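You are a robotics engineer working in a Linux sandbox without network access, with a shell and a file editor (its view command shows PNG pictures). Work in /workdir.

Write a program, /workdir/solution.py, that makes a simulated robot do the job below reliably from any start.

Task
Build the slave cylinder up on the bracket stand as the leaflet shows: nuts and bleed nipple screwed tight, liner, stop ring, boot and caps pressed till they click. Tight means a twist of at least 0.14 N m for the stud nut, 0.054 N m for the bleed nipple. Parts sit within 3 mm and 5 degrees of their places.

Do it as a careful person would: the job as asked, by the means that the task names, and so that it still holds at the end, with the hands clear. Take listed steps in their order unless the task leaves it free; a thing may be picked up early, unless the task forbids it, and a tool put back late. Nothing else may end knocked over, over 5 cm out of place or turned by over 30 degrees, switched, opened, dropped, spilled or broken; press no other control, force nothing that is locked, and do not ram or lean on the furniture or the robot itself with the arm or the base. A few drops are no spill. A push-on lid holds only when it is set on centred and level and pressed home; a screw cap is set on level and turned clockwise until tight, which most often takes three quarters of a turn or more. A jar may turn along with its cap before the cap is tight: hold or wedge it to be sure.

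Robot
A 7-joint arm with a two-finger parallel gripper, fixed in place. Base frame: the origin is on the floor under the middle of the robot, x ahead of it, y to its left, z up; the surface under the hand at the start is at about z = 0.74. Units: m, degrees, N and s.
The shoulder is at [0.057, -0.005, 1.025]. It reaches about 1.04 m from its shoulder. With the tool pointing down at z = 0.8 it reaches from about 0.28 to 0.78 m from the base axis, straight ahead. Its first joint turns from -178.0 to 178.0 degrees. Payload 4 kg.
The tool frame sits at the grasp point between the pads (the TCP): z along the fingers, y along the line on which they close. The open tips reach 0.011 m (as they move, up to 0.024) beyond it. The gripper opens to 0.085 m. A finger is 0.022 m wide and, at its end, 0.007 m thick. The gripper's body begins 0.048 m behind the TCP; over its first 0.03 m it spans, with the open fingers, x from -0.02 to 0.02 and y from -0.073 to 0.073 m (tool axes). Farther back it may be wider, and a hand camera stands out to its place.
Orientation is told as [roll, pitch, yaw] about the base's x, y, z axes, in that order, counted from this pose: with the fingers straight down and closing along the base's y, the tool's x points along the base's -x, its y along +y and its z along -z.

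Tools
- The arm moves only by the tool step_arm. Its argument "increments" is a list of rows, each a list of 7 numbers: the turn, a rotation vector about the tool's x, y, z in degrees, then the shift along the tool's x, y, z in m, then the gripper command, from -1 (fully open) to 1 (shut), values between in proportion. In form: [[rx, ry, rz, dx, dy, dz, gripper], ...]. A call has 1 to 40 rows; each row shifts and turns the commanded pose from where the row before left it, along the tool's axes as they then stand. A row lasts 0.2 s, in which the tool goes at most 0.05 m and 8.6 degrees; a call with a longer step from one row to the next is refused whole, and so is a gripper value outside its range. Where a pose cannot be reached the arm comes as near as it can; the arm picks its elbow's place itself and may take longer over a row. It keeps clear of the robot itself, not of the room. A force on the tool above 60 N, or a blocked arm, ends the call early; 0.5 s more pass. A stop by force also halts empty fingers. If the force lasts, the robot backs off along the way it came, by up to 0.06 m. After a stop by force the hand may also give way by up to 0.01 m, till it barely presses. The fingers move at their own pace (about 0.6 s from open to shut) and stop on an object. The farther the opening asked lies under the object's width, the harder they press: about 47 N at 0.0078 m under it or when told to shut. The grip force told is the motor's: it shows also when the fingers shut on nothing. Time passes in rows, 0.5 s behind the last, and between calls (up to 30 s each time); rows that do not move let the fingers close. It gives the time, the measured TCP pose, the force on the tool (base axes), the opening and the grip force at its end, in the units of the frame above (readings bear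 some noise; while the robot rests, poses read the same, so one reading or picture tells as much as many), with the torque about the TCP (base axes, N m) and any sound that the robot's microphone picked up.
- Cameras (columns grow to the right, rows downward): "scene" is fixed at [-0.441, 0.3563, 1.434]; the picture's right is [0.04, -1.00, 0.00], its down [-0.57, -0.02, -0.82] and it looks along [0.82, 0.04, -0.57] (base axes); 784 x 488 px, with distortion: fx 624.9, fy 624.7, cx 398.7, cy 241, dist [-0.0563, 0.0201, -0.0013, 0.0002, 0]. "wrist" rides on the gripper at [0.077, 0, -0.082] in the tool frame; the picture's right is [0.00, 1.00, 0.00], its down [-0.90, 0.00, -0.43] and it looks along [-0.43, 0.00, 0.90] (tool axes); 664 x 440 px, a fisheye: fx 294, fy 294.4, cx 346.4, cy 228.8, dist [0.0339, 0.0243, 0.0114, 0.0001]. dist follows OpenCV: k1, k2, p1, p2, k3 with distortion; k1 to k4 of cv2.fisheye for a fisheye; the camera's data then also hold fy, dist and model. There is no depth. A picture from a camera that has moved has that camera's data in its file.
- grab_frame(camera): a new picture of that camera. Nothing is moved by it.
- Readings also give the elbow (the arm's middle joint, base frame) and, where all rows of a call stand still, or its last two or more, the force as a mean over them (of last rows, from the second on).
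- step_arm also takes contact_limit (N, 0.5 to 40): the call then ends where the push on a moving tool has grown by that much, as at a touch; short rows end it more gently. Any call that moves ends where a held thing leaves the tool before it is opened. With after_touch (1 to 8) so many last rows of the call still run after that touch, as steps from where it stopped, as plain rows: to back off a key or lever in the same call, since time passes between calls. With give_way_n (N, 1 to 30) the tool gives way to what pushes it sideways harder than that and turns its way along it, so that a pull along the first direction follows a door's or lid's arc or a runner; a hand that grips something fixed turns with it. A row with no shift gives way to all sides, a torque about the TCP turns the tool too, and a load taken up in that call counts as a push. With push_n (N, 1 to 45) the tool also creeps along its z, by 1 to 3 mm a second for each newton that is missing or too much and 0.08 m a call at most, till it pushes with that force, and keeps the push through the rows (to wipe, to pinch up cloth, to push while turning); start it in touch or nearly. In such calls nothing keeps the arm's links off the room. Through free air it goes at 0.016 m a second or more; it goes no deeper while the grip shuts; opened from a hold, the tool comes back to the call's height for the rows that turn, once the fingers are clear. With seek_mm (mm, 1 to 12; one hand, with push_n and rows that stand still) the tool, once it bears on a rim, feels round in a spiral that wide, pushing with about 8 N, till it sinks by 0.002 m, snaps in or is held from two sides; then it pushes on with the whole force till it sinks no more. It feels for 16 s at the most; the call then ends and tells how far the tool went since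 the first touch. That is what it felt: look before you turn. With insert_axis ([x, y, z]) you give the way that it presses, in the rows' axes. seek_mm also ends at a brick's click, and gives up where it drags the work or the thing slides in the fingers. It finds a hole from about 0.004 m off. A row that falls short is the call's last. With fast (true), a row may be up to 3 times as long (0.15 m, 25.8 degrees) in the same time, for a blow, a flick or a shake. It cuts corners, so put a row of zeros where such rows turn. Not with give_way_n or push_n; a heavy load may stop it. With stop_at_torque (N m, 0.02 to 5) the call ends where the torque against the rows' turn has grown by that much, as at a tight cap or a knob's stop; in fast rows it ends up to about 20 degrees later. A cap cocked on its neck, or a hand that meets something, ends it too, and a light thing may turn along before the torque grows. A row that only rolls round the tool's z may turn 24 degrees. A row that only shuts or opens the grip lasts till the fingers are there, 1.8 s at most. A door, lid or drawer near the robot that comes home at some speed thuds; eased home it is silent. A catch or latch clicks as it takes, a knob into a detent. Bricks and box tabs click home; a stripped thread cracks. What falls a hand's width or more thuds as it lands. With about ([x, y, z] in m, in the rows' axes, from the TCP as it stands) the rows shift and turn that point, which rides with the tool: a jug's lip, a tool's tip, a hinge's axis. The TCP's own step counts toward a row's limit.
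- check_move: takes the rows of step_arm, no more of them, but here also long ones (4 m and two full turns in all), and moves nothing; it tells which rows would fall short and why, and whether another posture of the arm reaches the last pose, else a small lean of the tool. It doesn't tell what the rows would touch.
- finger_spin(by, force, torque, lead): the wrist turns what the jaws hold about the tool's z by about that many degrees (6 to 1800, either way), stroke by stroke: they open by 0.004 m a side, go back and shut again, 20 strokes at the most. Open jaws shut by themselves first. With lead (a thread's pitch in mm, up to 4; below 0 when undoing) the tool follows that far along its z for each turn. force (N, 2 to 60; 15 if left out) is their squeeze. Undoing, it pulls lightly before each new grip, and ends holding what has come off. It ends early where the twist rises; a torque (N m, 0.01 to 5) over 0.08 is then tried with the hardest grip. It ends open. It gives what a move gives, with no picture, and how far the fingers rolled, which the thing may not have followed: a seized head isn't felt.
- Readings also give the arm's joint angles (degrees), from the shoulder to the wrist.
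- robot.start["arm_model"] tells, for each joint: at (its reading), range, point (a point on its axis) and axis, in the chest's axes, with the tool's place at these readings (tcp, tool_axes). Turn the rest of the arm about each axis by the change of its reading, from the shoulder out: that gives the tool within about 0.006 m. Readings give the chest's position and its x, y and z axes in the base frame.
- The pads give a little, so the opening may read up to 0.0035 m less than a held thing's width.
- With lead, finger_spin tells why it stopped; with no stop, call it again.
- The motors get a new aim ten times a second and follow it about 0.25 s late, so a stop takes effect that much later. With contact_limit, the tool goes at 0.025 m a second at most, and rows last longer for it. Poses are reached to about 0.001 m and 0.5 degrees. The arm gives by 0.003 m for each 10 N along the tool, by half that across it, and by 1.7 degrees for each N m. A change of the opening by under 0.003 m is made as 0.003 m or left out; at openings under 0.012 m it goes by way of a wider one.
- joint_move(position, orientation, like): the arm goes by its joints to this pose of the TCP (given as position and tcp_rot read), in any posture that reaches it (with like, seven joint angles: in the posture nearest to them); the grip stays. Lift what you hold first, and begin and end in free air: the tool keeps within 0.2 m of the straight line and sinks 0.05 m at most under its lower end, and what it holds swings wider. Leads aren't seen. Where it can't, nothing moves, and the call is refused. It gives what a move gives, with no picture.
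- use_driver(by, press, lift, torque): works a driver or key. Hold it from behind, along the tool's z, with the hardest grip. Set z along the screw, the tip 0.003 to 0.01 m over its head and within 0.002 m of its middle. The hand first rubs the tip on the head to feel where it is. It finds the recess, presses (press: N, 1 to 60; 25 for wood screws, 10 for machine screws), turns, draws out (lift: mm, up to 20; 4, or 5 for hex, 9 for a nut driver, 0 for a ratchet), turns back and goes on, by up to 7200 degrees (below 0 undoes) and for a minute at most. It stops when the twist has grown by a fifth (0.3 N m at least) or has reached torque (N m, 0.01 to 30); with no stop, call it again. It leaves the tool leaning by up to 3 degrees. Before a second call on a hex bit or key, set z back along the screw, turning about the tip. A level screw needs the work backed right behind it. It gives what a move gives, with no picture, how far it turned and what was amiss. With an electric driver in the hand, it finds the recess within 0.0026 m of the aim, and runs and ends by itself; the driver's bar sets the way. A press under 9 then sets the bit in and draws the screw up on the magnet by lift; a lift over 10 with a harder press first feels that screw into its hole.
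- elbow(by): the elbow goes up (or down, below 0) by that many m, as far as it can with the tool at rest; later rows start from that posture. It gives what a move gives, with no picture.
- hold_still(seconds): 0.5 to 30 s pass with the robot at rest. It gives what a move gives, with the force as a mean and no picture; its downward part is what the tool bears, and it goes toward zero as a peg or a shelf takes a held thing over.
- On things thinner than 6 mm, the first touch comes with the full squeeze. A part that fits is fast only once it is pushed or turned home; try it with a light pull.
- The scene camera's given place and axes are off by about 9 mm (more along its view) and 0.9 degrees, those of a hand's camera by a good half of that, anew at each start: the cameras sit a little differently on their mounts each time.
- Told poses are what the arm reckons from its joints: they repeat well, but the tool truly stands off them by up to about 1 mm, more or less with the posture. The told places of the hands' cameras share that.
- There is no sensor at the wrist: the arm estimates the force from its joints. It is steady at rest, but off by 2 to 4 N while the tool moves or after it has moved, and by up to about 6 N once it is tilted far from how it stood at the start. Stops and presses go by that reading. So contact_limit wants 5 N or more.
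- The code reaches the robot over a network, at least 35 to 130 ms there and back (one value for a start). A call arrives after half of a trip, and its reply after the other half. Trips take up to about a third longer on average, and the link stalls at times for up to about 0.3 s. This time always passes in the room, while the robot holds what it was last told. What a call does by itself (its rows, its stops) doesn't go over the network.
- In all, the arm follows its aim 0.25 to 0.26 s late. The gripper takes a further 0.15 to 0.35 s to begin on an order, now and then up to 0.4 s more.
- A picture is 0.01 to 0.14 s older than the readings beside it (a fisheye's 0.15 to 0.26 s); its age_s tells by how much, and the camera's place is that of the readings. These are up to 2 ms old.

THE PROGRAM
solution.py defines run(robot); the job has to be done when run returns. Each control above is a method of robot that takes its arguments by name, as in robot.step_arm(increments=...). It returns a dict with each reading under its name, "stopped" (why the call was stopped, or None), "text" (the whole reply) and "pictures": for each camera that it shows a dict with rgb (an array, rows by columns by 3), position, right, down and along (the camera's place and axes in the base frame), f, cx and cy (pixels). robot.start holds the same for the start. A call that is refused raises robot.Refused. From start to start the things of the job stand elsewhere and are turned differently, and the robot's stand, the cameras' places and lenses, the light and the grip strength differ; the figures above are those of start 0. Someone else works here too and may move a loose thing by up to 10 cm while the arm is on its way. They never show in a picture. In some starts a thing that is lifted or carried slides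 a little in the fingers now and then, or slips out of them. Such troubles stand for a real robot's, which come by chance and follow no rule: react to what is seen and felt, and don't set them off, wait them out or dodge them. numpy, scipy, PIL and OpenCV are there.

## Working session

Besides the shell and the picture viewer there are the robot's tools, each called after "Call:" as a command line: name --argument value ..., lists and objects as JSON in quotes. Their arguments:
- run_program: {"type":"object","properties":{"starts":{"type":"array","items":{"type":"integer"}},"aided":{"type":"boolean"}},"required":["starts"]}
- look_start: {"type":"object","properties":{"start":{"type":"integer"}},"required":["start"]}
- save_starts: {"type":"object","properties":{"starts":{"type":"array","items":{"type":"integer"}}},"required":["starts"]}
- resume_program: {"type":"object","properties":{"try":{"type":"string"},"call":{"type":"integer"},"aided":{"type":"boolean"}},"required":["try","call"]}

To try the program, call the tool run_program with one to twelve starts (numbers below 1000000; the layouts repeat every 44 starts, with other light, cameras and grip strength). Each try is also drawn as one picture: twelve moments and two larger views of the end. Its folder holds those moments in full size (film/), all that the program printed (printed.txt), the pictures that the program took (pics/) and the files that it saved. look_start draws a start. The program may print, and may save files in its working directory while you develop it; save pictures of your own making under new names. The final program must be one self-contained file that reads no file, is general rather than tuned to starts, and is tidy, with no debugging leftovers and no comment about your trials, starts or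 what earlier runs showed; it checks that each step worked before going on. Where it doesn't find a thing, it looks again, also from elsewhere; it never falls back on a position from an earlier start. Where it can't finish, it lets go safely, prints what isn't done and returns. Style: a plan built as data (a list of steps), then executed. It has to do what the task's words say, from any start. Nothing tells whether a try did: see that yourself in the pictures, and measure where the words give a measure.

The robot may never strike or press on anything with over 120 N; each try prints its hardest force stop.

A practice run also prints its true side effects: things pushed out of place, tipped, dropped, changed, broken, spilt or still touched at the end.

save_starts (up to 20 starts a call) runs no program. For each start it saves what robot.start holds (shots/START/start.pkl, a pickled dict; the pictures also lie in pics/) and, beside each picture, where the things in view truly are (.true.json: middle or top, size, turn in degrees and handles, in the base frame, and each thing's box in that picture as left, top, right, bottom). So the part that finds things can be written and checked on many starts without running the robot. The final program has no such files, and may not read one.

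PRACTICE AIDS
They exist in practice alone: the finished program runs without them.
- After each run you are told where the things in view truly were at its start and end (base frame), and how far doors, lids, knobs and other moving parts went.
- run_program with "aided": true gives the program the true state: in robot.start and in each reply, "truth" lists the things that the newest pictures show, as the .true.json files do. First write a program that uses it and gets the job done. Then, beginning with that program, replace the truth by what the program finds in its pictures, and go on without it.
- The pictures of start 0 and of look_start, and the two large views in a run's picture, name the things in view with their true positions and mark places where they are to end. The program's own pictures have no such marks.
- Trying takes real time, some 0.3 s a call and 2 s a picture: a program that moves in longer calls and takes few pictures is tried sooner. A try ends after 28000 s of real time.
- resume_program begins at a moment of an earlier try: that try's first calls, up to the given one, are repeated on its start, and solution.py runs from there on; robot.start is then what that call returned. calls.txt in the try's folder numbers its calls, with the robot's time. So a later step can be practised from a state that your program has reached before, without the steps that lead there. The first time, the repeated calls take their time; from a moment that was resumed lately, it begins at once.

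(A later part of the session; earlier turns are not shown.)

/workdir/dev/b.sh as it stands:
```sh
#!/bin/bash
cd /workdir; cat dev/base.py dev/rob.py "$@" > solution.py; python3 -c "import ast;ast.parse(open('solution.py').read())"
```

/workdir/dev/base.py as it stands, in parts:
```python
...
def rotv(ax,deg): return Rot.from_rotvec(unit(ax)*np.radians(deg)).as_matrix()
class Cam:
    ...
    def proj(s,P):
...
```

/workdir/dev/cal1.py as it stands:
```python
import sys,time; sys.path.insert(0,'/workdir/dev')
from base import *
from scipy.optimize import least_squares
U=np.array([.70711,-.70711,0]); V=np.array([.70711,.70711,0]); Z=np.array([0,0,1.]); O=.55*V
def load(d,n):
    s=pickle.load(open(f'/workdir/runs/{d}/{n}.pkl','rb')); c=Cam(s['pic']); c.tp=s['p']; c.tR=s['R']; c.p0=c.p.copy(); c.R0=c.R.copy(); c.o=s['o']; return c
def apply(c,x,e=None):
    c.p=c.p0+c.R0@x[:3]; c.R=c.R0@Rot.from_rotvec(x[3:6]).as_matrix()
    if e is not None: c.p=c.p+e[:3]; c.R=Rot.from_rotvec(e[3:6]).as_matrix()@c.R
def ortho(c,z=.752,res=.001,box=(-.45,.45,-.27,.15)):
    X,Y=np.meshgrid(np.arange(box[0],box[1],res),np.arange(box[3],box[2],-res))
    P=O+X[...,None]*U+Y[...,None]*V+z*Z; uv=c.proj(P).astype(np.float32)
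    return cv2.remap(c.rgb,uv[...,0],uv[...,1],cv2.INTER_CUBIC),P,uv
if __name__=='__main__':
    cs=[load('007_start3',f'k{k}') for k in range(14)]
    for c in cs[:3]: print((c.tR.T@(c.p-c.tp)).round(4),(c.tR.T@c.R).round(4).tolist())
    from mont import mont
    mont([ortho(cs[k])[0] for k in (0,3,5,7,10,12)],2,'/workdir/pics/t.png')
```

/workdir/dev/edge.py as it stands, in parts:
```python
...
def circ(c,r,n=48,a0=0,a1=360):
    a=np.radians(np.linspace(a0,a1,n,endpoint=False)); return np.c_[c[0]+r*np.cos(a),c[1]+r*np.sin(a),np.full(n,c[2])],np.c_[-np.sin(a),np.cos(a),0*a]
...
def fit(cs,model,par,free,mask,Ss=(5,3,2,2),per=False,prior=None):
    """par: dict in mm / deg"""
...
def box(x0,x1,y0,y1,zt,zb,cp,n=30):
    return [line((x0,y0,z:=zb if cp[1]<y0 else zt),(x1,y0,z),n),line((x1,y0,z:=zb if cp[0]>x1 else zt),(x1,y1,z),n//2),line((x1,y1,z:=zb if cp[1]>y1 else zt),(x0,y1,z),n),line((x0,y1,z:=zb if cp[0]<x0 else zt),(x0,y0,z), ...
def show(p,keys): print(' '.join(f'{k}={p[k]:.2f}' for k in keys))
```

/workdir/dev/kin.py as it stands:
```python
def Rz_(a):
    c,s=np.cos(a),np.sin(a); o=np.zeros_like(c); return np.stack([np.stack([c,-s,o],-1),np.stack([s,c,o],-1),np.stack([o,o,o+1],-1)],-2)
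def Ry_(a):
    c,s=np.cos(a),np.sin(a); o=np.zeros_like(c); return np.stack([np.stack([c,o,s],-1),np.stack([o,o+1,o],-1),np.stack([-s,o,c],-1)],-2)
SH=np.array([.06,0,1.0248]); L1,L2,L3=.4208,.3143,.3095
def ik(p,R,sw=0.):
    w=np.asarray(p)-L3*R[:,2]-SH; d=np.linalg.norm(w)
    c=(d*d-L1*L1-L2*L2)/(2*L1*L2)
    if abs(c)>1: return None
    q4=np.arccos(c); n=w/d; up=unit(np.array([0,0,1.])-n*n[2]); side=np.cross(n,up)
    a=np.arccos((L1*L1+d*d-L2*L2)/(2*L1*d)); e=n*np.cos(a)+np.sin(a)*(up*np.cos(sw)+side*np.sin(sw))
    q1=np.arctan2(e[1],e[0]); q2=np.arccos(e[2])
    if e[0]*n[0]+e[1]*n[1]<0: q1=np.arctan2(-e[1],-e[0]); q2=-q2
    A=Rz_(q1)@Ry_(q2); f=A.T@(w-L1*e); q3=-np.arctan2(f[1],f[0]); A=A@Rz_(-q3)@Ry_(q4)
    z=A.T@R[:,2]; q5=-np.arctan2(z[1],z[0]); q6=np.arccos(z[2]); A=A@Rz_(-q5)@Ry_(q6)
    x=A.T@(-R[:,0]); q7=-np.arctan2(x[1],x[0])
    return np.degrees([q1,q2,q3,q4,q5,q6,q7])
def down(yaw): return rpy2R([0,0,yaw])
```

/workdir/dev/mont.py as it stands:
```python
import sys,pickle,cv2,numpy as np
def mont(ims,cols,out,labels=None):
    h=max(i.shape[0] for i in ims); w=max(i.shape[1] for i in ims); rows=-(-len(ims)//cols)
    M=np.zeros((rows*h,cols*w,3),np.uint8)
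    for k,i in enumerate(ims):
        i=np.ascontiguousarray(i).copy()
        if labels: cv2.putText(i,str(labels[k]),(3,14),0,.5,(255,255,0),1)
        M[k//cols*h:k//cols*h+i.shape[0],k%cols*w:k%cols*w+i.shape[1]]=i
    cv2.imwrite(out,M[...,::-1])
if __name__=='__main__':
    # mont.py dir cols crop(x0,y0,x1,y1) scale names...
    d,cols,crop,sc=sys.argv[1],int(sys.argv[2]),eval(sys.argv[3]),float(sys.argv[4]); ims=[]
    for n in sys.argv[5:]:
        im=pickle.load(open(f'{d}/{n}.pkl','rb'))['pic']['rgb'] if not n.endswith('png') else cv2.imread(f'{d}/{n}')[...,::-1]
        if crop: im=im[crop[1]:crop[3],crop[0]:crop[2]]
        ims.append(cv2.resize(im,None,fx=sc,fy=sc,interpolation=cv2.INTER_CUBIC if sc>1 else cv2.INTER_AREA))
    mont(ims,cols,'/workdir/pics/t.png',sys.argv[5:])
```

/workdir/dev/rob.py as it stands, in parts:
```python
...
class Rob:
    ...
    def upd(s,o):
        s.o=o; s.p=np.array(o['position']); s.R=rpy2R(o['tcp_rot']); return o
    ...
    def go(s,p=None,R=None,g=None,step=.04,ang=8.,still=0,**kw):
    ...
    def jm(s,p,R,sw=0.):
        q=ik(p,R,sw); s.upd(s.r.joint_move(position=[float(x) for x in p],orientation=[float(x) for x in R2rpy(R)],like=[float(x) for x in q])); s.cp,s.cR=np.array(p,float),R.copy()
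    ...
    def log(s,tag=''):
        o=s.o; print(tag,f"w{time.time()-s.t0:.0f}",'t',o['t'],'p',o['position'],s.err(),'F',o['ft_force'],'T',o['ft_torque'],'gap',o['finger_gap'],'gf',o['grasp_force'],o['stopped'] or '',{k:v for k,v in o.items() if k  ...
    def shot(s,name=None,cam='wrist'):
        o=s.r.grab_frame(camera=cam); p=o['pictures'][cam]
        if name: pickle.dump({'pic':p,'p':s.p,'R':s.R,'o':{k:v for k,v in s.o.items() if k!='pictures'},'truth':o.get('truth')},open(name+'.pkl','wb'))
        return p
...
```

View /workdir/pics/t.png

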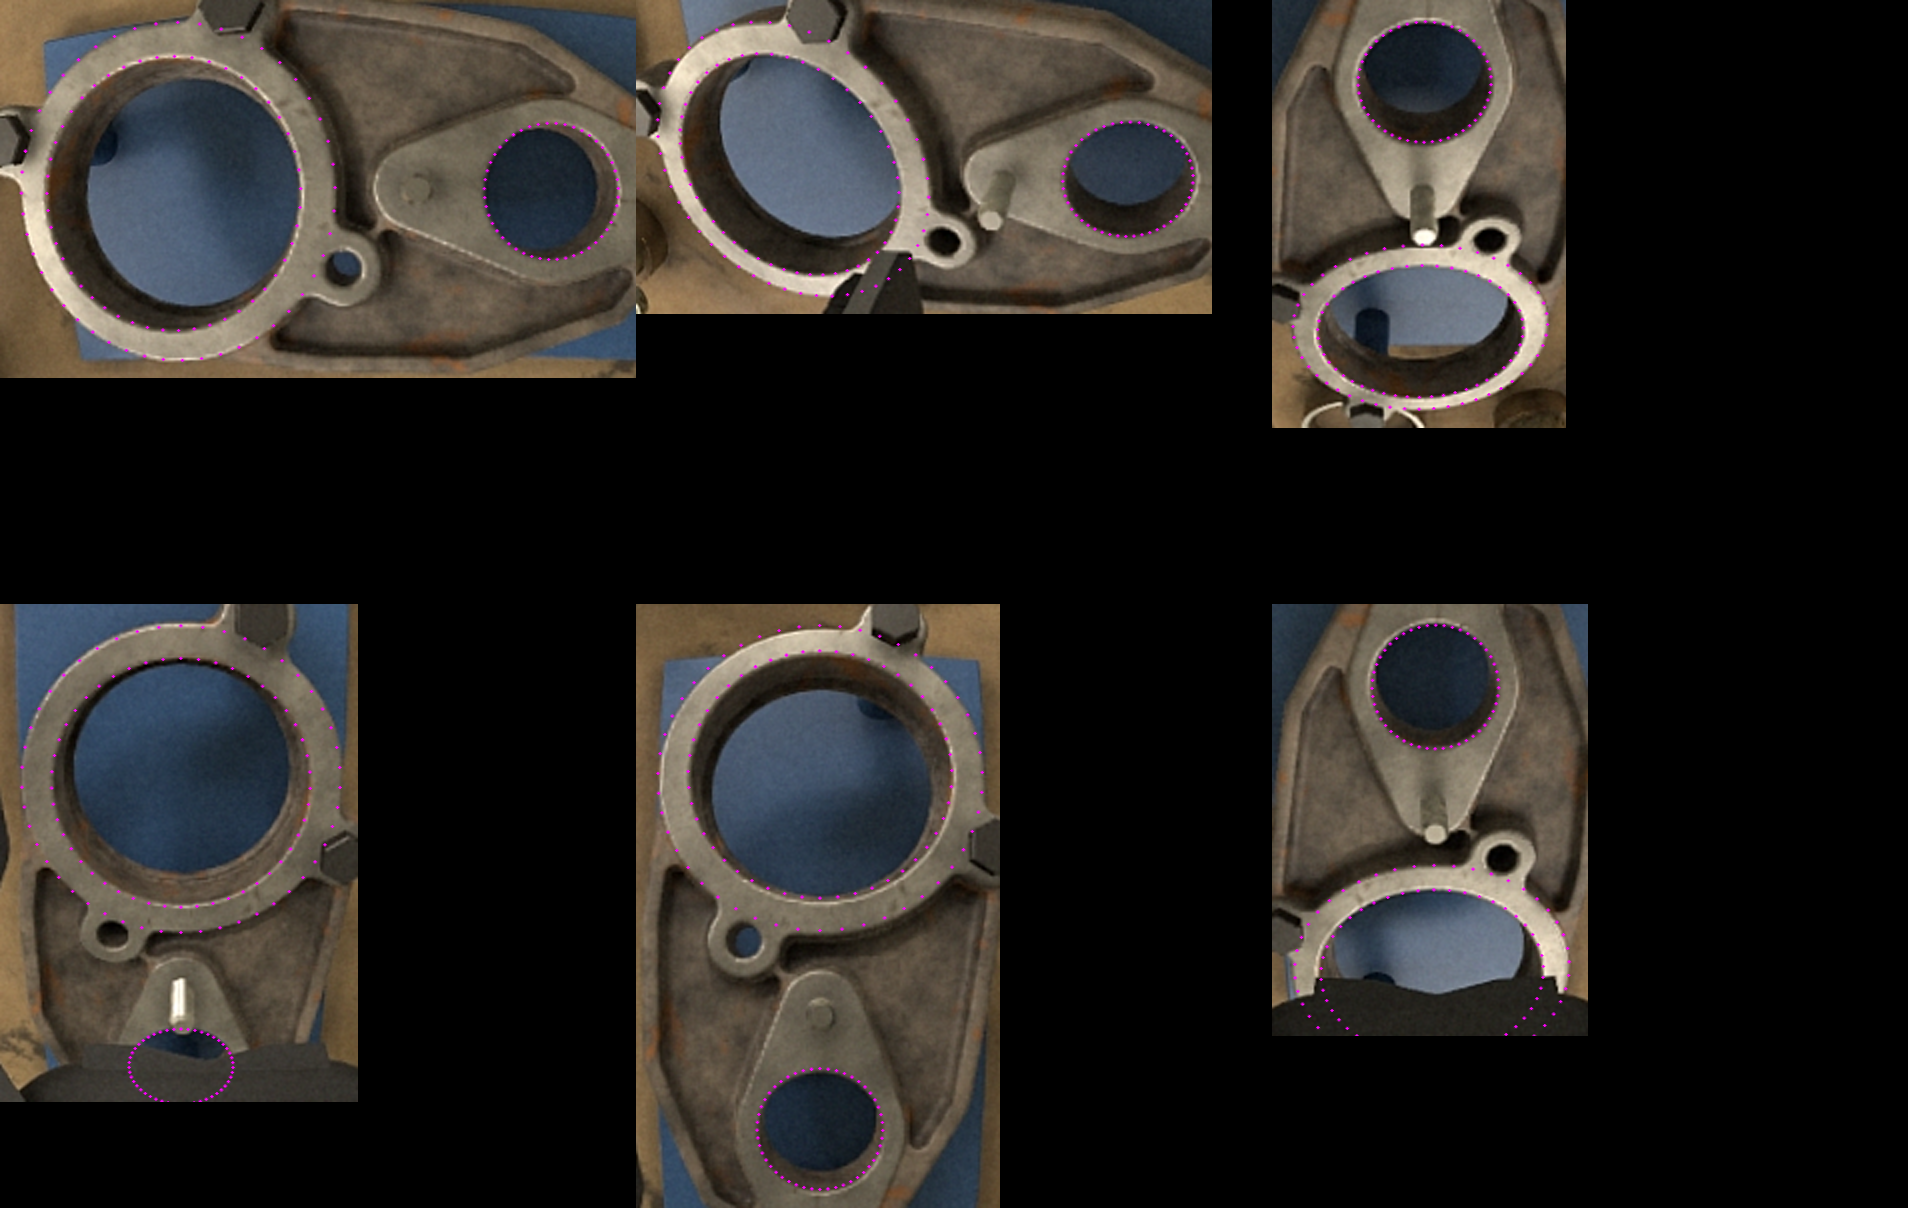

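```bash
cd /workdir; cat > dev/e5.py <<'E'
def run(robot):
    r=Rob(robot); O=.55*V; k=0
    def view(u,v,z,yaw,t=0,name=None,jm=True):
        p=O+u*U+v*V+z*Z; R=down(yaw)@rotv([0,1,0],t)
        q=ik(p,R)
        if q is None or abs(q[6])>165 or abs(q[5])>112 or q[3]>142: print('skip',name,q); return
        if r.cp[2]<.93: r.go(np.r_[r.cp[:2],.94])
        r.jm(np.r_[p[:2],max(z,.95)],R)
        r.go(p,R,still=2); r.log(name); r.shot(name)
    for u,v,z,yaw in [(0,-.1,1.05,225),(-.2,-.1,1.0,135),(.2,-.1,1.0,315),(.25,-.1,.95,225),(-.2,-.1,.95,315),(.25,-.1,.95,135),(-.2,-.1,.95,225),(.03,-.05,.95,45+40),(.03,-.05,.95,45-60)]:
        view(u,v,z,yaw,name=f'k{k}'); k+=1
    for yaw in (135,225,315):
        for t in (0,-25): view(.085,-.003,.88,yaw,t,name=f'k{k}'); k+=1
    r.go(r.cp+.05*Z,down(225)); r.shot('lag0'); r.upd(robot.hold_still(seconds=1)); r.shot('lag1')
    k=0
    for yaw in (135,225,315):
        view(-.185,-.08,.875,yaw,name=f'b{k}'); k+=1
    view(-.08,-.13,.81,135+20,name=f'b{k}'); k+=1
    for n,u,v,z in[('pis',.235,-.047,.81),('nip',.238,.05,.8),('seal',.348,-.167,.8),('cap',.438,-.216,.8),('boot',.421,-.027,.83),('tip',.32,.0,.85)]:
        for j,yaw in enumerate((135,225,300)):
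            view(u,v,z,yaw,name=f'{n}{j}')
    r.go(r.cp+.1*Z)
E
dev/b.sh dev/kin.py dev/e5.py
```

```text
(no output)
```

Call:
run_program --starts '[3]'

```text
start 3: the program ran to its end; ended at 335 s after 142 calls; force stops 0; side effects: none; picture: runs/009_start3/film.png
truly, at the start (base frame, m): flange gasket middle [0.199, 0.628, 0.761], turned -45.0 degrees; cylinder barrel middle [0.205, 0.464, 0.793], turned -45.0 degrees; thick washer middle [0.12, 0.566, 0.761], turned -45.0 degrees; thick washer middle [0.156, 0.53, 0.761], turned -45.0 degrees; return spring middle [0.709, 0.184, 0.769], turned 13.0 degrees; cup seal middle [0.517, 0.025, 0.757], turned -139.0 degrees; cylinder piston middle [0.522, 0.189, 0.765], turned -55.0 degrees; clutch rod middle [0.672, 0.17, 0.789], turned -45.0 degrees; steel liner middle [0.279, 0.541, 0.76], turned -45.0 degrees; stud nut middle [0.081, 0.527, 0.763], turned -45.0 degrees; stud nut middle [0.117, 0.491, 0.763], turned -45.0 degrees; brass stop ring middle [0.556, 0.282, 0.756], turned 135.0 degrees; bleed nipple middle [0.601, 0.265, 0.758], turned -110.0 degrees; red dust cap middle [0.546, -0.073, 0.746], turned -91.0 degrees; rubber boot middle [0.668, 0.072, 0.77], turned -166.0 degrees; blue rod tip middle [0.636, 0.154, 0.76], turned -76.0 degrees
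truly, at the end (base frame, m): flange gasket middle [0.199, 0.628, 0.761], turned -45.0 degrees; cylinder barrel middle [0.205, 0.464, 0.793], turned -45.0 degrees; thick washer middle [0.12, 0.566, 0.761], turned -45.0 degrees; thick washer middle [0.156, 0.53, 0.761], turned -45.0 degrees; return spring middle [0.709, 0.184, 0.769], turned 13.0 degrees; cup seal middle [0.517, 0.025, 0.757], turned -139.0 degrees; cylinder piston middle [0.522, 0.189, 0.765], turned -55.0 degrees; clutch rod middle [0.672, 0.17, 0.789], turned -45.0 degrees; steel liner middle [0.279, 0.541, 0.76], turned -45.0 degrees; stud nut middle [0.081, 0.527, 0.763], turned -45.0 degrees; stud nut middle [0.117, 0.491, 0.763], turned -45.0 degrees; brass stop ring middle [0.556, 0.282, 0.756], turned 135.0 degrees; bleed nipple middle [0.601, 0.265, 0.758], turned -110.0 degrees; red dust cap middle [0.546, -0.073, 0.746], turned -91.0 degrees; rubber boot middle [0.668, 0.072, 0.77], turned -166.0 degrees; blue rod tip middle [0.636, 0.154, 0.76], turned -76.0 degrees
217, 0.1889, 0.8099] e[-0.1 -0.6 -0.1] a[ 0.1  0.1 -0.2] F [0.8, -0.6, 2.2] T [0.26, 0.19, -0.06] gap 0.0853 gf 0.0  
pis1 w103 t 173.4 p [0.5218, 0.1895, 0.8099] e[-0.  -0.  -0.1] a[-0.1  0.1 -0.3] F [-0.1, -0.4, 0.7] T [0.11, -0.01, 0.02] gap 0.0853 gf 0.1  
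pis2 w108 t 181.4 p [0.5216, 0.1899, 0.81] e[-0.2  0.4  0. ] a[-0.  -0.1  0.1] F [-0.5, -0.9, 1.6] T [0.2, -0.05, -0.17] gap 0.0853 gf 0.0  
nip0 w114 t 194.1 p [0.5924, 0.256, 0.7997] e[-0.2  0.  -0.3] a[0.1 0.1 0.2] F [0.8, 0.3, 0.5] T [0.13, 0.15, -0.07] gap 0.0853 gf 0.0  
nip1 w119 t 202.8 p [0.593, 0.2562, 0.8001] e[0.4 0.2 0.1] a[-0.1 -0.   0.1] F [1.5, -1.0, 1.1] T [0.15, 0.1, -0.06] gap 0.0853 gf 0.0  
nip2 w125 t 210.7 p [0.5922, 0.2566, 0.7996] e[-0.4  0.6 -0.4] a[-0.  -0.1  0.1] F [0.9, 0.1, 0.4] T [0.17, 0.17, -0.06] gap 0.0853 gf 0.0  
seal0 w132 t 223.5 p [0.5165, 0.0253, 0.7998] e[-0.4  0.6 -0.2] a[0.1 0.  0.2] F [0.4, -0.5, 1.2] T [0.15, 0.13, -0.11] gap 0.0853 gf 0.1  
seal1 w137 t 233.7 p [0.5171, 0.0247, 0.8002] e[ 0.2 -0.   0.2] a[-0.1  0.  -0.2] F [0.7, 0.2, 0.7] T [0.12, 0.06, -0.11] gap 0.0853 gf 0.0  
seal2 w143 t 243.2 p [0.5162, 0.0244, 0.8] e[-0.7 -0.3  0. ] a[ 0.  -0.1 -0.2] F [1.5, -0.5, -0.3] T [0.33, 0.24, -0.13] gap 0.0853 gf 0.0  
cap0 w151 t 256.6 p [0.5457, -0.0738, 0.7998] e[-0.2 -0.3 -0.2] a[0.  0.1 0. ] F [0.0, 0.3, 0.3] T [0.06, 0.12, 0.02] gap 0.0853 gf 0.0  
cap1 w156 t 265.3 p [0.5455, -0.0735, 0.7999] e[-0.4  0.  -0.1] a[-0.1 -0.1  0. ] F [0.8, -0.6, -0.4] T [0.17, -0.01, -0.13] gap 0.0853 gf 0.1  
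cap2 w161 t 273.3 p [0.5455, -0.074, 0.8001] e[-0.4 -0.5  0.1] a[ 0.1 -0.2 -0.2] F [1.4, 0.0, 1.2] T [0.14, 0.16, -0.04] gap 0.0853 gf 0.0  
boot0 w168 t 287.8 p [0.6676, 0.0719, 0.8298] e[ 0.1 -0.2 -0.2] a[0.1 0.  0.2] F [1.0, -0.5, 0.6] T [0.18, 0.13, -0.05] gap 0.0853 gf 0.2  
boot1 w173 t 296.2 p [0.6675, 0.072, 0.8299] e[-0.  -0.1 -0.1] a[-0.1 -0.1 -0.2] F [0.2, 0.6, 0.4] T [0.11, -0.09, -0.03] gap 0.0853 gf 0.0  
boot2 w177 t 303.9 p [0.6677, 0.0721, 0.8295] e[ 0.2 -0.  -0.5] a[ 0.1 -0.2 -0.2] F [0.0, 0.3, 0.1] T [0.09, 0.0, -0.18] gap 0.0853 gf 0.1  
tip0 w184 t 317.9 p [0.6149, 0.1624, 0.8499] e[-0.3 -0.2 -0.1] a[0.  0.  0.1] F [0.2, -0.1, 1.2] T [0.15, -0.02, 0.0] gap 0.0853 gf 0.0  
tip1 w188 t 326.2 p [0.6149, 0.1626, 0.85] e[-0.3 -0.   0. ] a[-0.1 -0.   0. ] F [0.7, 1.3, 1.0] T [-0.07, 0.06, 0.03] gap 0.0853 gf 0.1  
tip2 w192 t 333.9 p [0.6148, 0.1629, 0.85] e[-0.4  0.3  0. ] a[0.  0.  0.2] F [1.2, 0.4, -0.5] T [0.09, 0.1, -0.11] gap 0.0853 gf 0.1
```

```bash
cd /workdir/dev; grep -c . ../runs/009_start3/printed.txt; grep skip ../runs/009_start3/printed.txt; cat > cal4.py <<'E'
from edge import *
from mont import mont
D='009_start3'
a,b=load(D,'lag0'),load(D,'lag1'); print(a.p-b.p, cv2.phaseCorrelate(a.rgb[:260].mean(2),b.rgb[:260].mean(2)))
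cs=[load(D,f'k{k}') for k in range(15)]
mask=np.load('mask.npy'); par=pickle.load(open('p3.pkl','rb'))
def m1(p,cp):
    return box(p['bx0'],p['bx1'],p['by0'],p['by1'],0,0,cp,60)+box(p['sx0'],p['sx1'],p['sy0'],p['sy1'],p['sz'],0,cp)
def m2(p,cp):
    return [circ((p['Lx'],p['Ly'],p['Lz']),p['Lr']),circ((p['Lx'],p['Ly'],p['Lz']),p['Or']),circ((p['Sx'],p['Sy'],p['Sz']),p['Sr'])]
H=['hx','hy','hz','ha','hb','hc']; f1=H+['z','yaw','bx0','bx1','by0','by1','sx0','sx1','sy0','sy1','sz']
f2=['Lx','Ly','Lz','Lr','Or','Sx','Sy','Sz','Sr']
par,w=fit(cs,m1,par,f1,mask); show(par,f1)
par,w=fit(cs,lambda p,c:m1(p,c)+m2(p,c),par,f1+f2,mask); show(par,f1+f2)
for k,c in enumerate(cs):
    q,_=fit([c],lambda p,c:m1(p,c)+m2(p,c),par,['x','y','z'],mask,Ss=(2,2)); print('   ',k,np.round([q[a]-par[a] for a in'xyz'],2))
pickle.dump(par,open('p4.pkl','wb'))
x=np.array([par[h] for h in H])/1000
L=[]
for n,u,v,z in[('pis',.235,-.047,.765),('nip',.238,.062,.758),('seal',.348,-.167,.757),('cap',.438,-.216,.746),('boot',.421,-.027,.77),('tip',.341,.009,.76)]:
    for j in range(3):
        c=load(D,f'{n}{j}'); apply(c,x); q=c.proj(O+u*U+v*V+z*Z)
        s=120 if n=='boot' else 80
        L.append(cv2.resize(cv2.getRectSubPix(c.rgb,(s,s),tuple(q.round())),(320,320),interpolation=cv2.INTER_CUBIC))
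mont(L,6,'/workdir/pics/t.png')
E
python3 cal4.py; cp ../pics/t.png ../pics/t1.png; python3 mont.py ../runs/009_start3 2 "(150,100,550,400)" 2 b0 b1 b2 b3
```

```text
37
[ 0.0002 -0.0002  0.0002] ((0.7262421287132952, 0.8975769682629391), 1.0749786826141543)
n 2216 res [0.23 0.47 0.94]
hx=-2.65 hy=0.18 hz=-7.84 ha=-0.20 hb=-2.16 hc=-3.47 z=752.45 yaw=-44.96 bx0=-369.68 bx1=428.48 by0=-224.96 by1=94.01 sx0=-99.13 sx1=158.63 sy0=-70.76 sy1=63.79 sz=10.82
n 3739 res [0.25 0.49 0.9 ]
hx=-2.80 hy=0.04 hz=-7.99 ha=-0.38 hb=-1.75 hc=-3.18 z=752.35 yaw=-44.96 bx0=-369.81 bx1=428.70 by0=-225.05 by1=94.14 sx0=-99.08 sx1=158.74 sy0=-70.76 sy1=63.94 sz=10.78 Lx=-25.45 Ly=-3.45 Lz=68.23 Lr=40.57 Or=50.38 Sx=85.61 Sy=-3.34 Sz=68.02 Sr=19.40
n 378 res [0.14 0.36 0.55]
    0 [-0.25  0.15 -0.22]
n 148 res [0.19 0.41 0.68]
    1 [-0.13  0.06 -0.5 ]
n 168 res [0.13 0.32 0.5 ]
    2 [-0.03 -0.01 -0.01]
n 290 res [0.21 0.45 0.65]
    3 [-0.06 -0.17  0.03]
n 244 res [0.22 0.54 0.99]
    4 [-0.08 -0.07 -0.34]
n 222 res [0.15 0.35 0.7 ]
    5 [-0.08  0.39  0.19]
n 282 res [0.21 0.47 0.72]
    6 [0.27 0.11 0.03]
n 303 res [0.2  0.4  0.67]
    7 [-0.16 -0.21  0.09]
n 291 res [0.18 0.41 0.68]
    8 [ 0.05 -0.13 -0.56]
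n 230 res [0.2  0.49 0.94]
    9 [ 0.26 -0.11  0.49]
n 264 res [0.2  0.41 0.9 ]
    10 [ 0.14 -0.05  0.13]
n 289 res [0.19 0.45 0.98]
    11 [0.11 0.   0.26]
n 280 res [0.32 0.52 1.  ]
    12 [ 0.42 -0.18  0.1 ]
n 197 res [0.2  0.39 0.58]
    13 [ 0.25 -0.14 -0.16]
n 184 res [0.39 0.56 1.04]
    14 [ 0.55 -0.13 -0.39]
```

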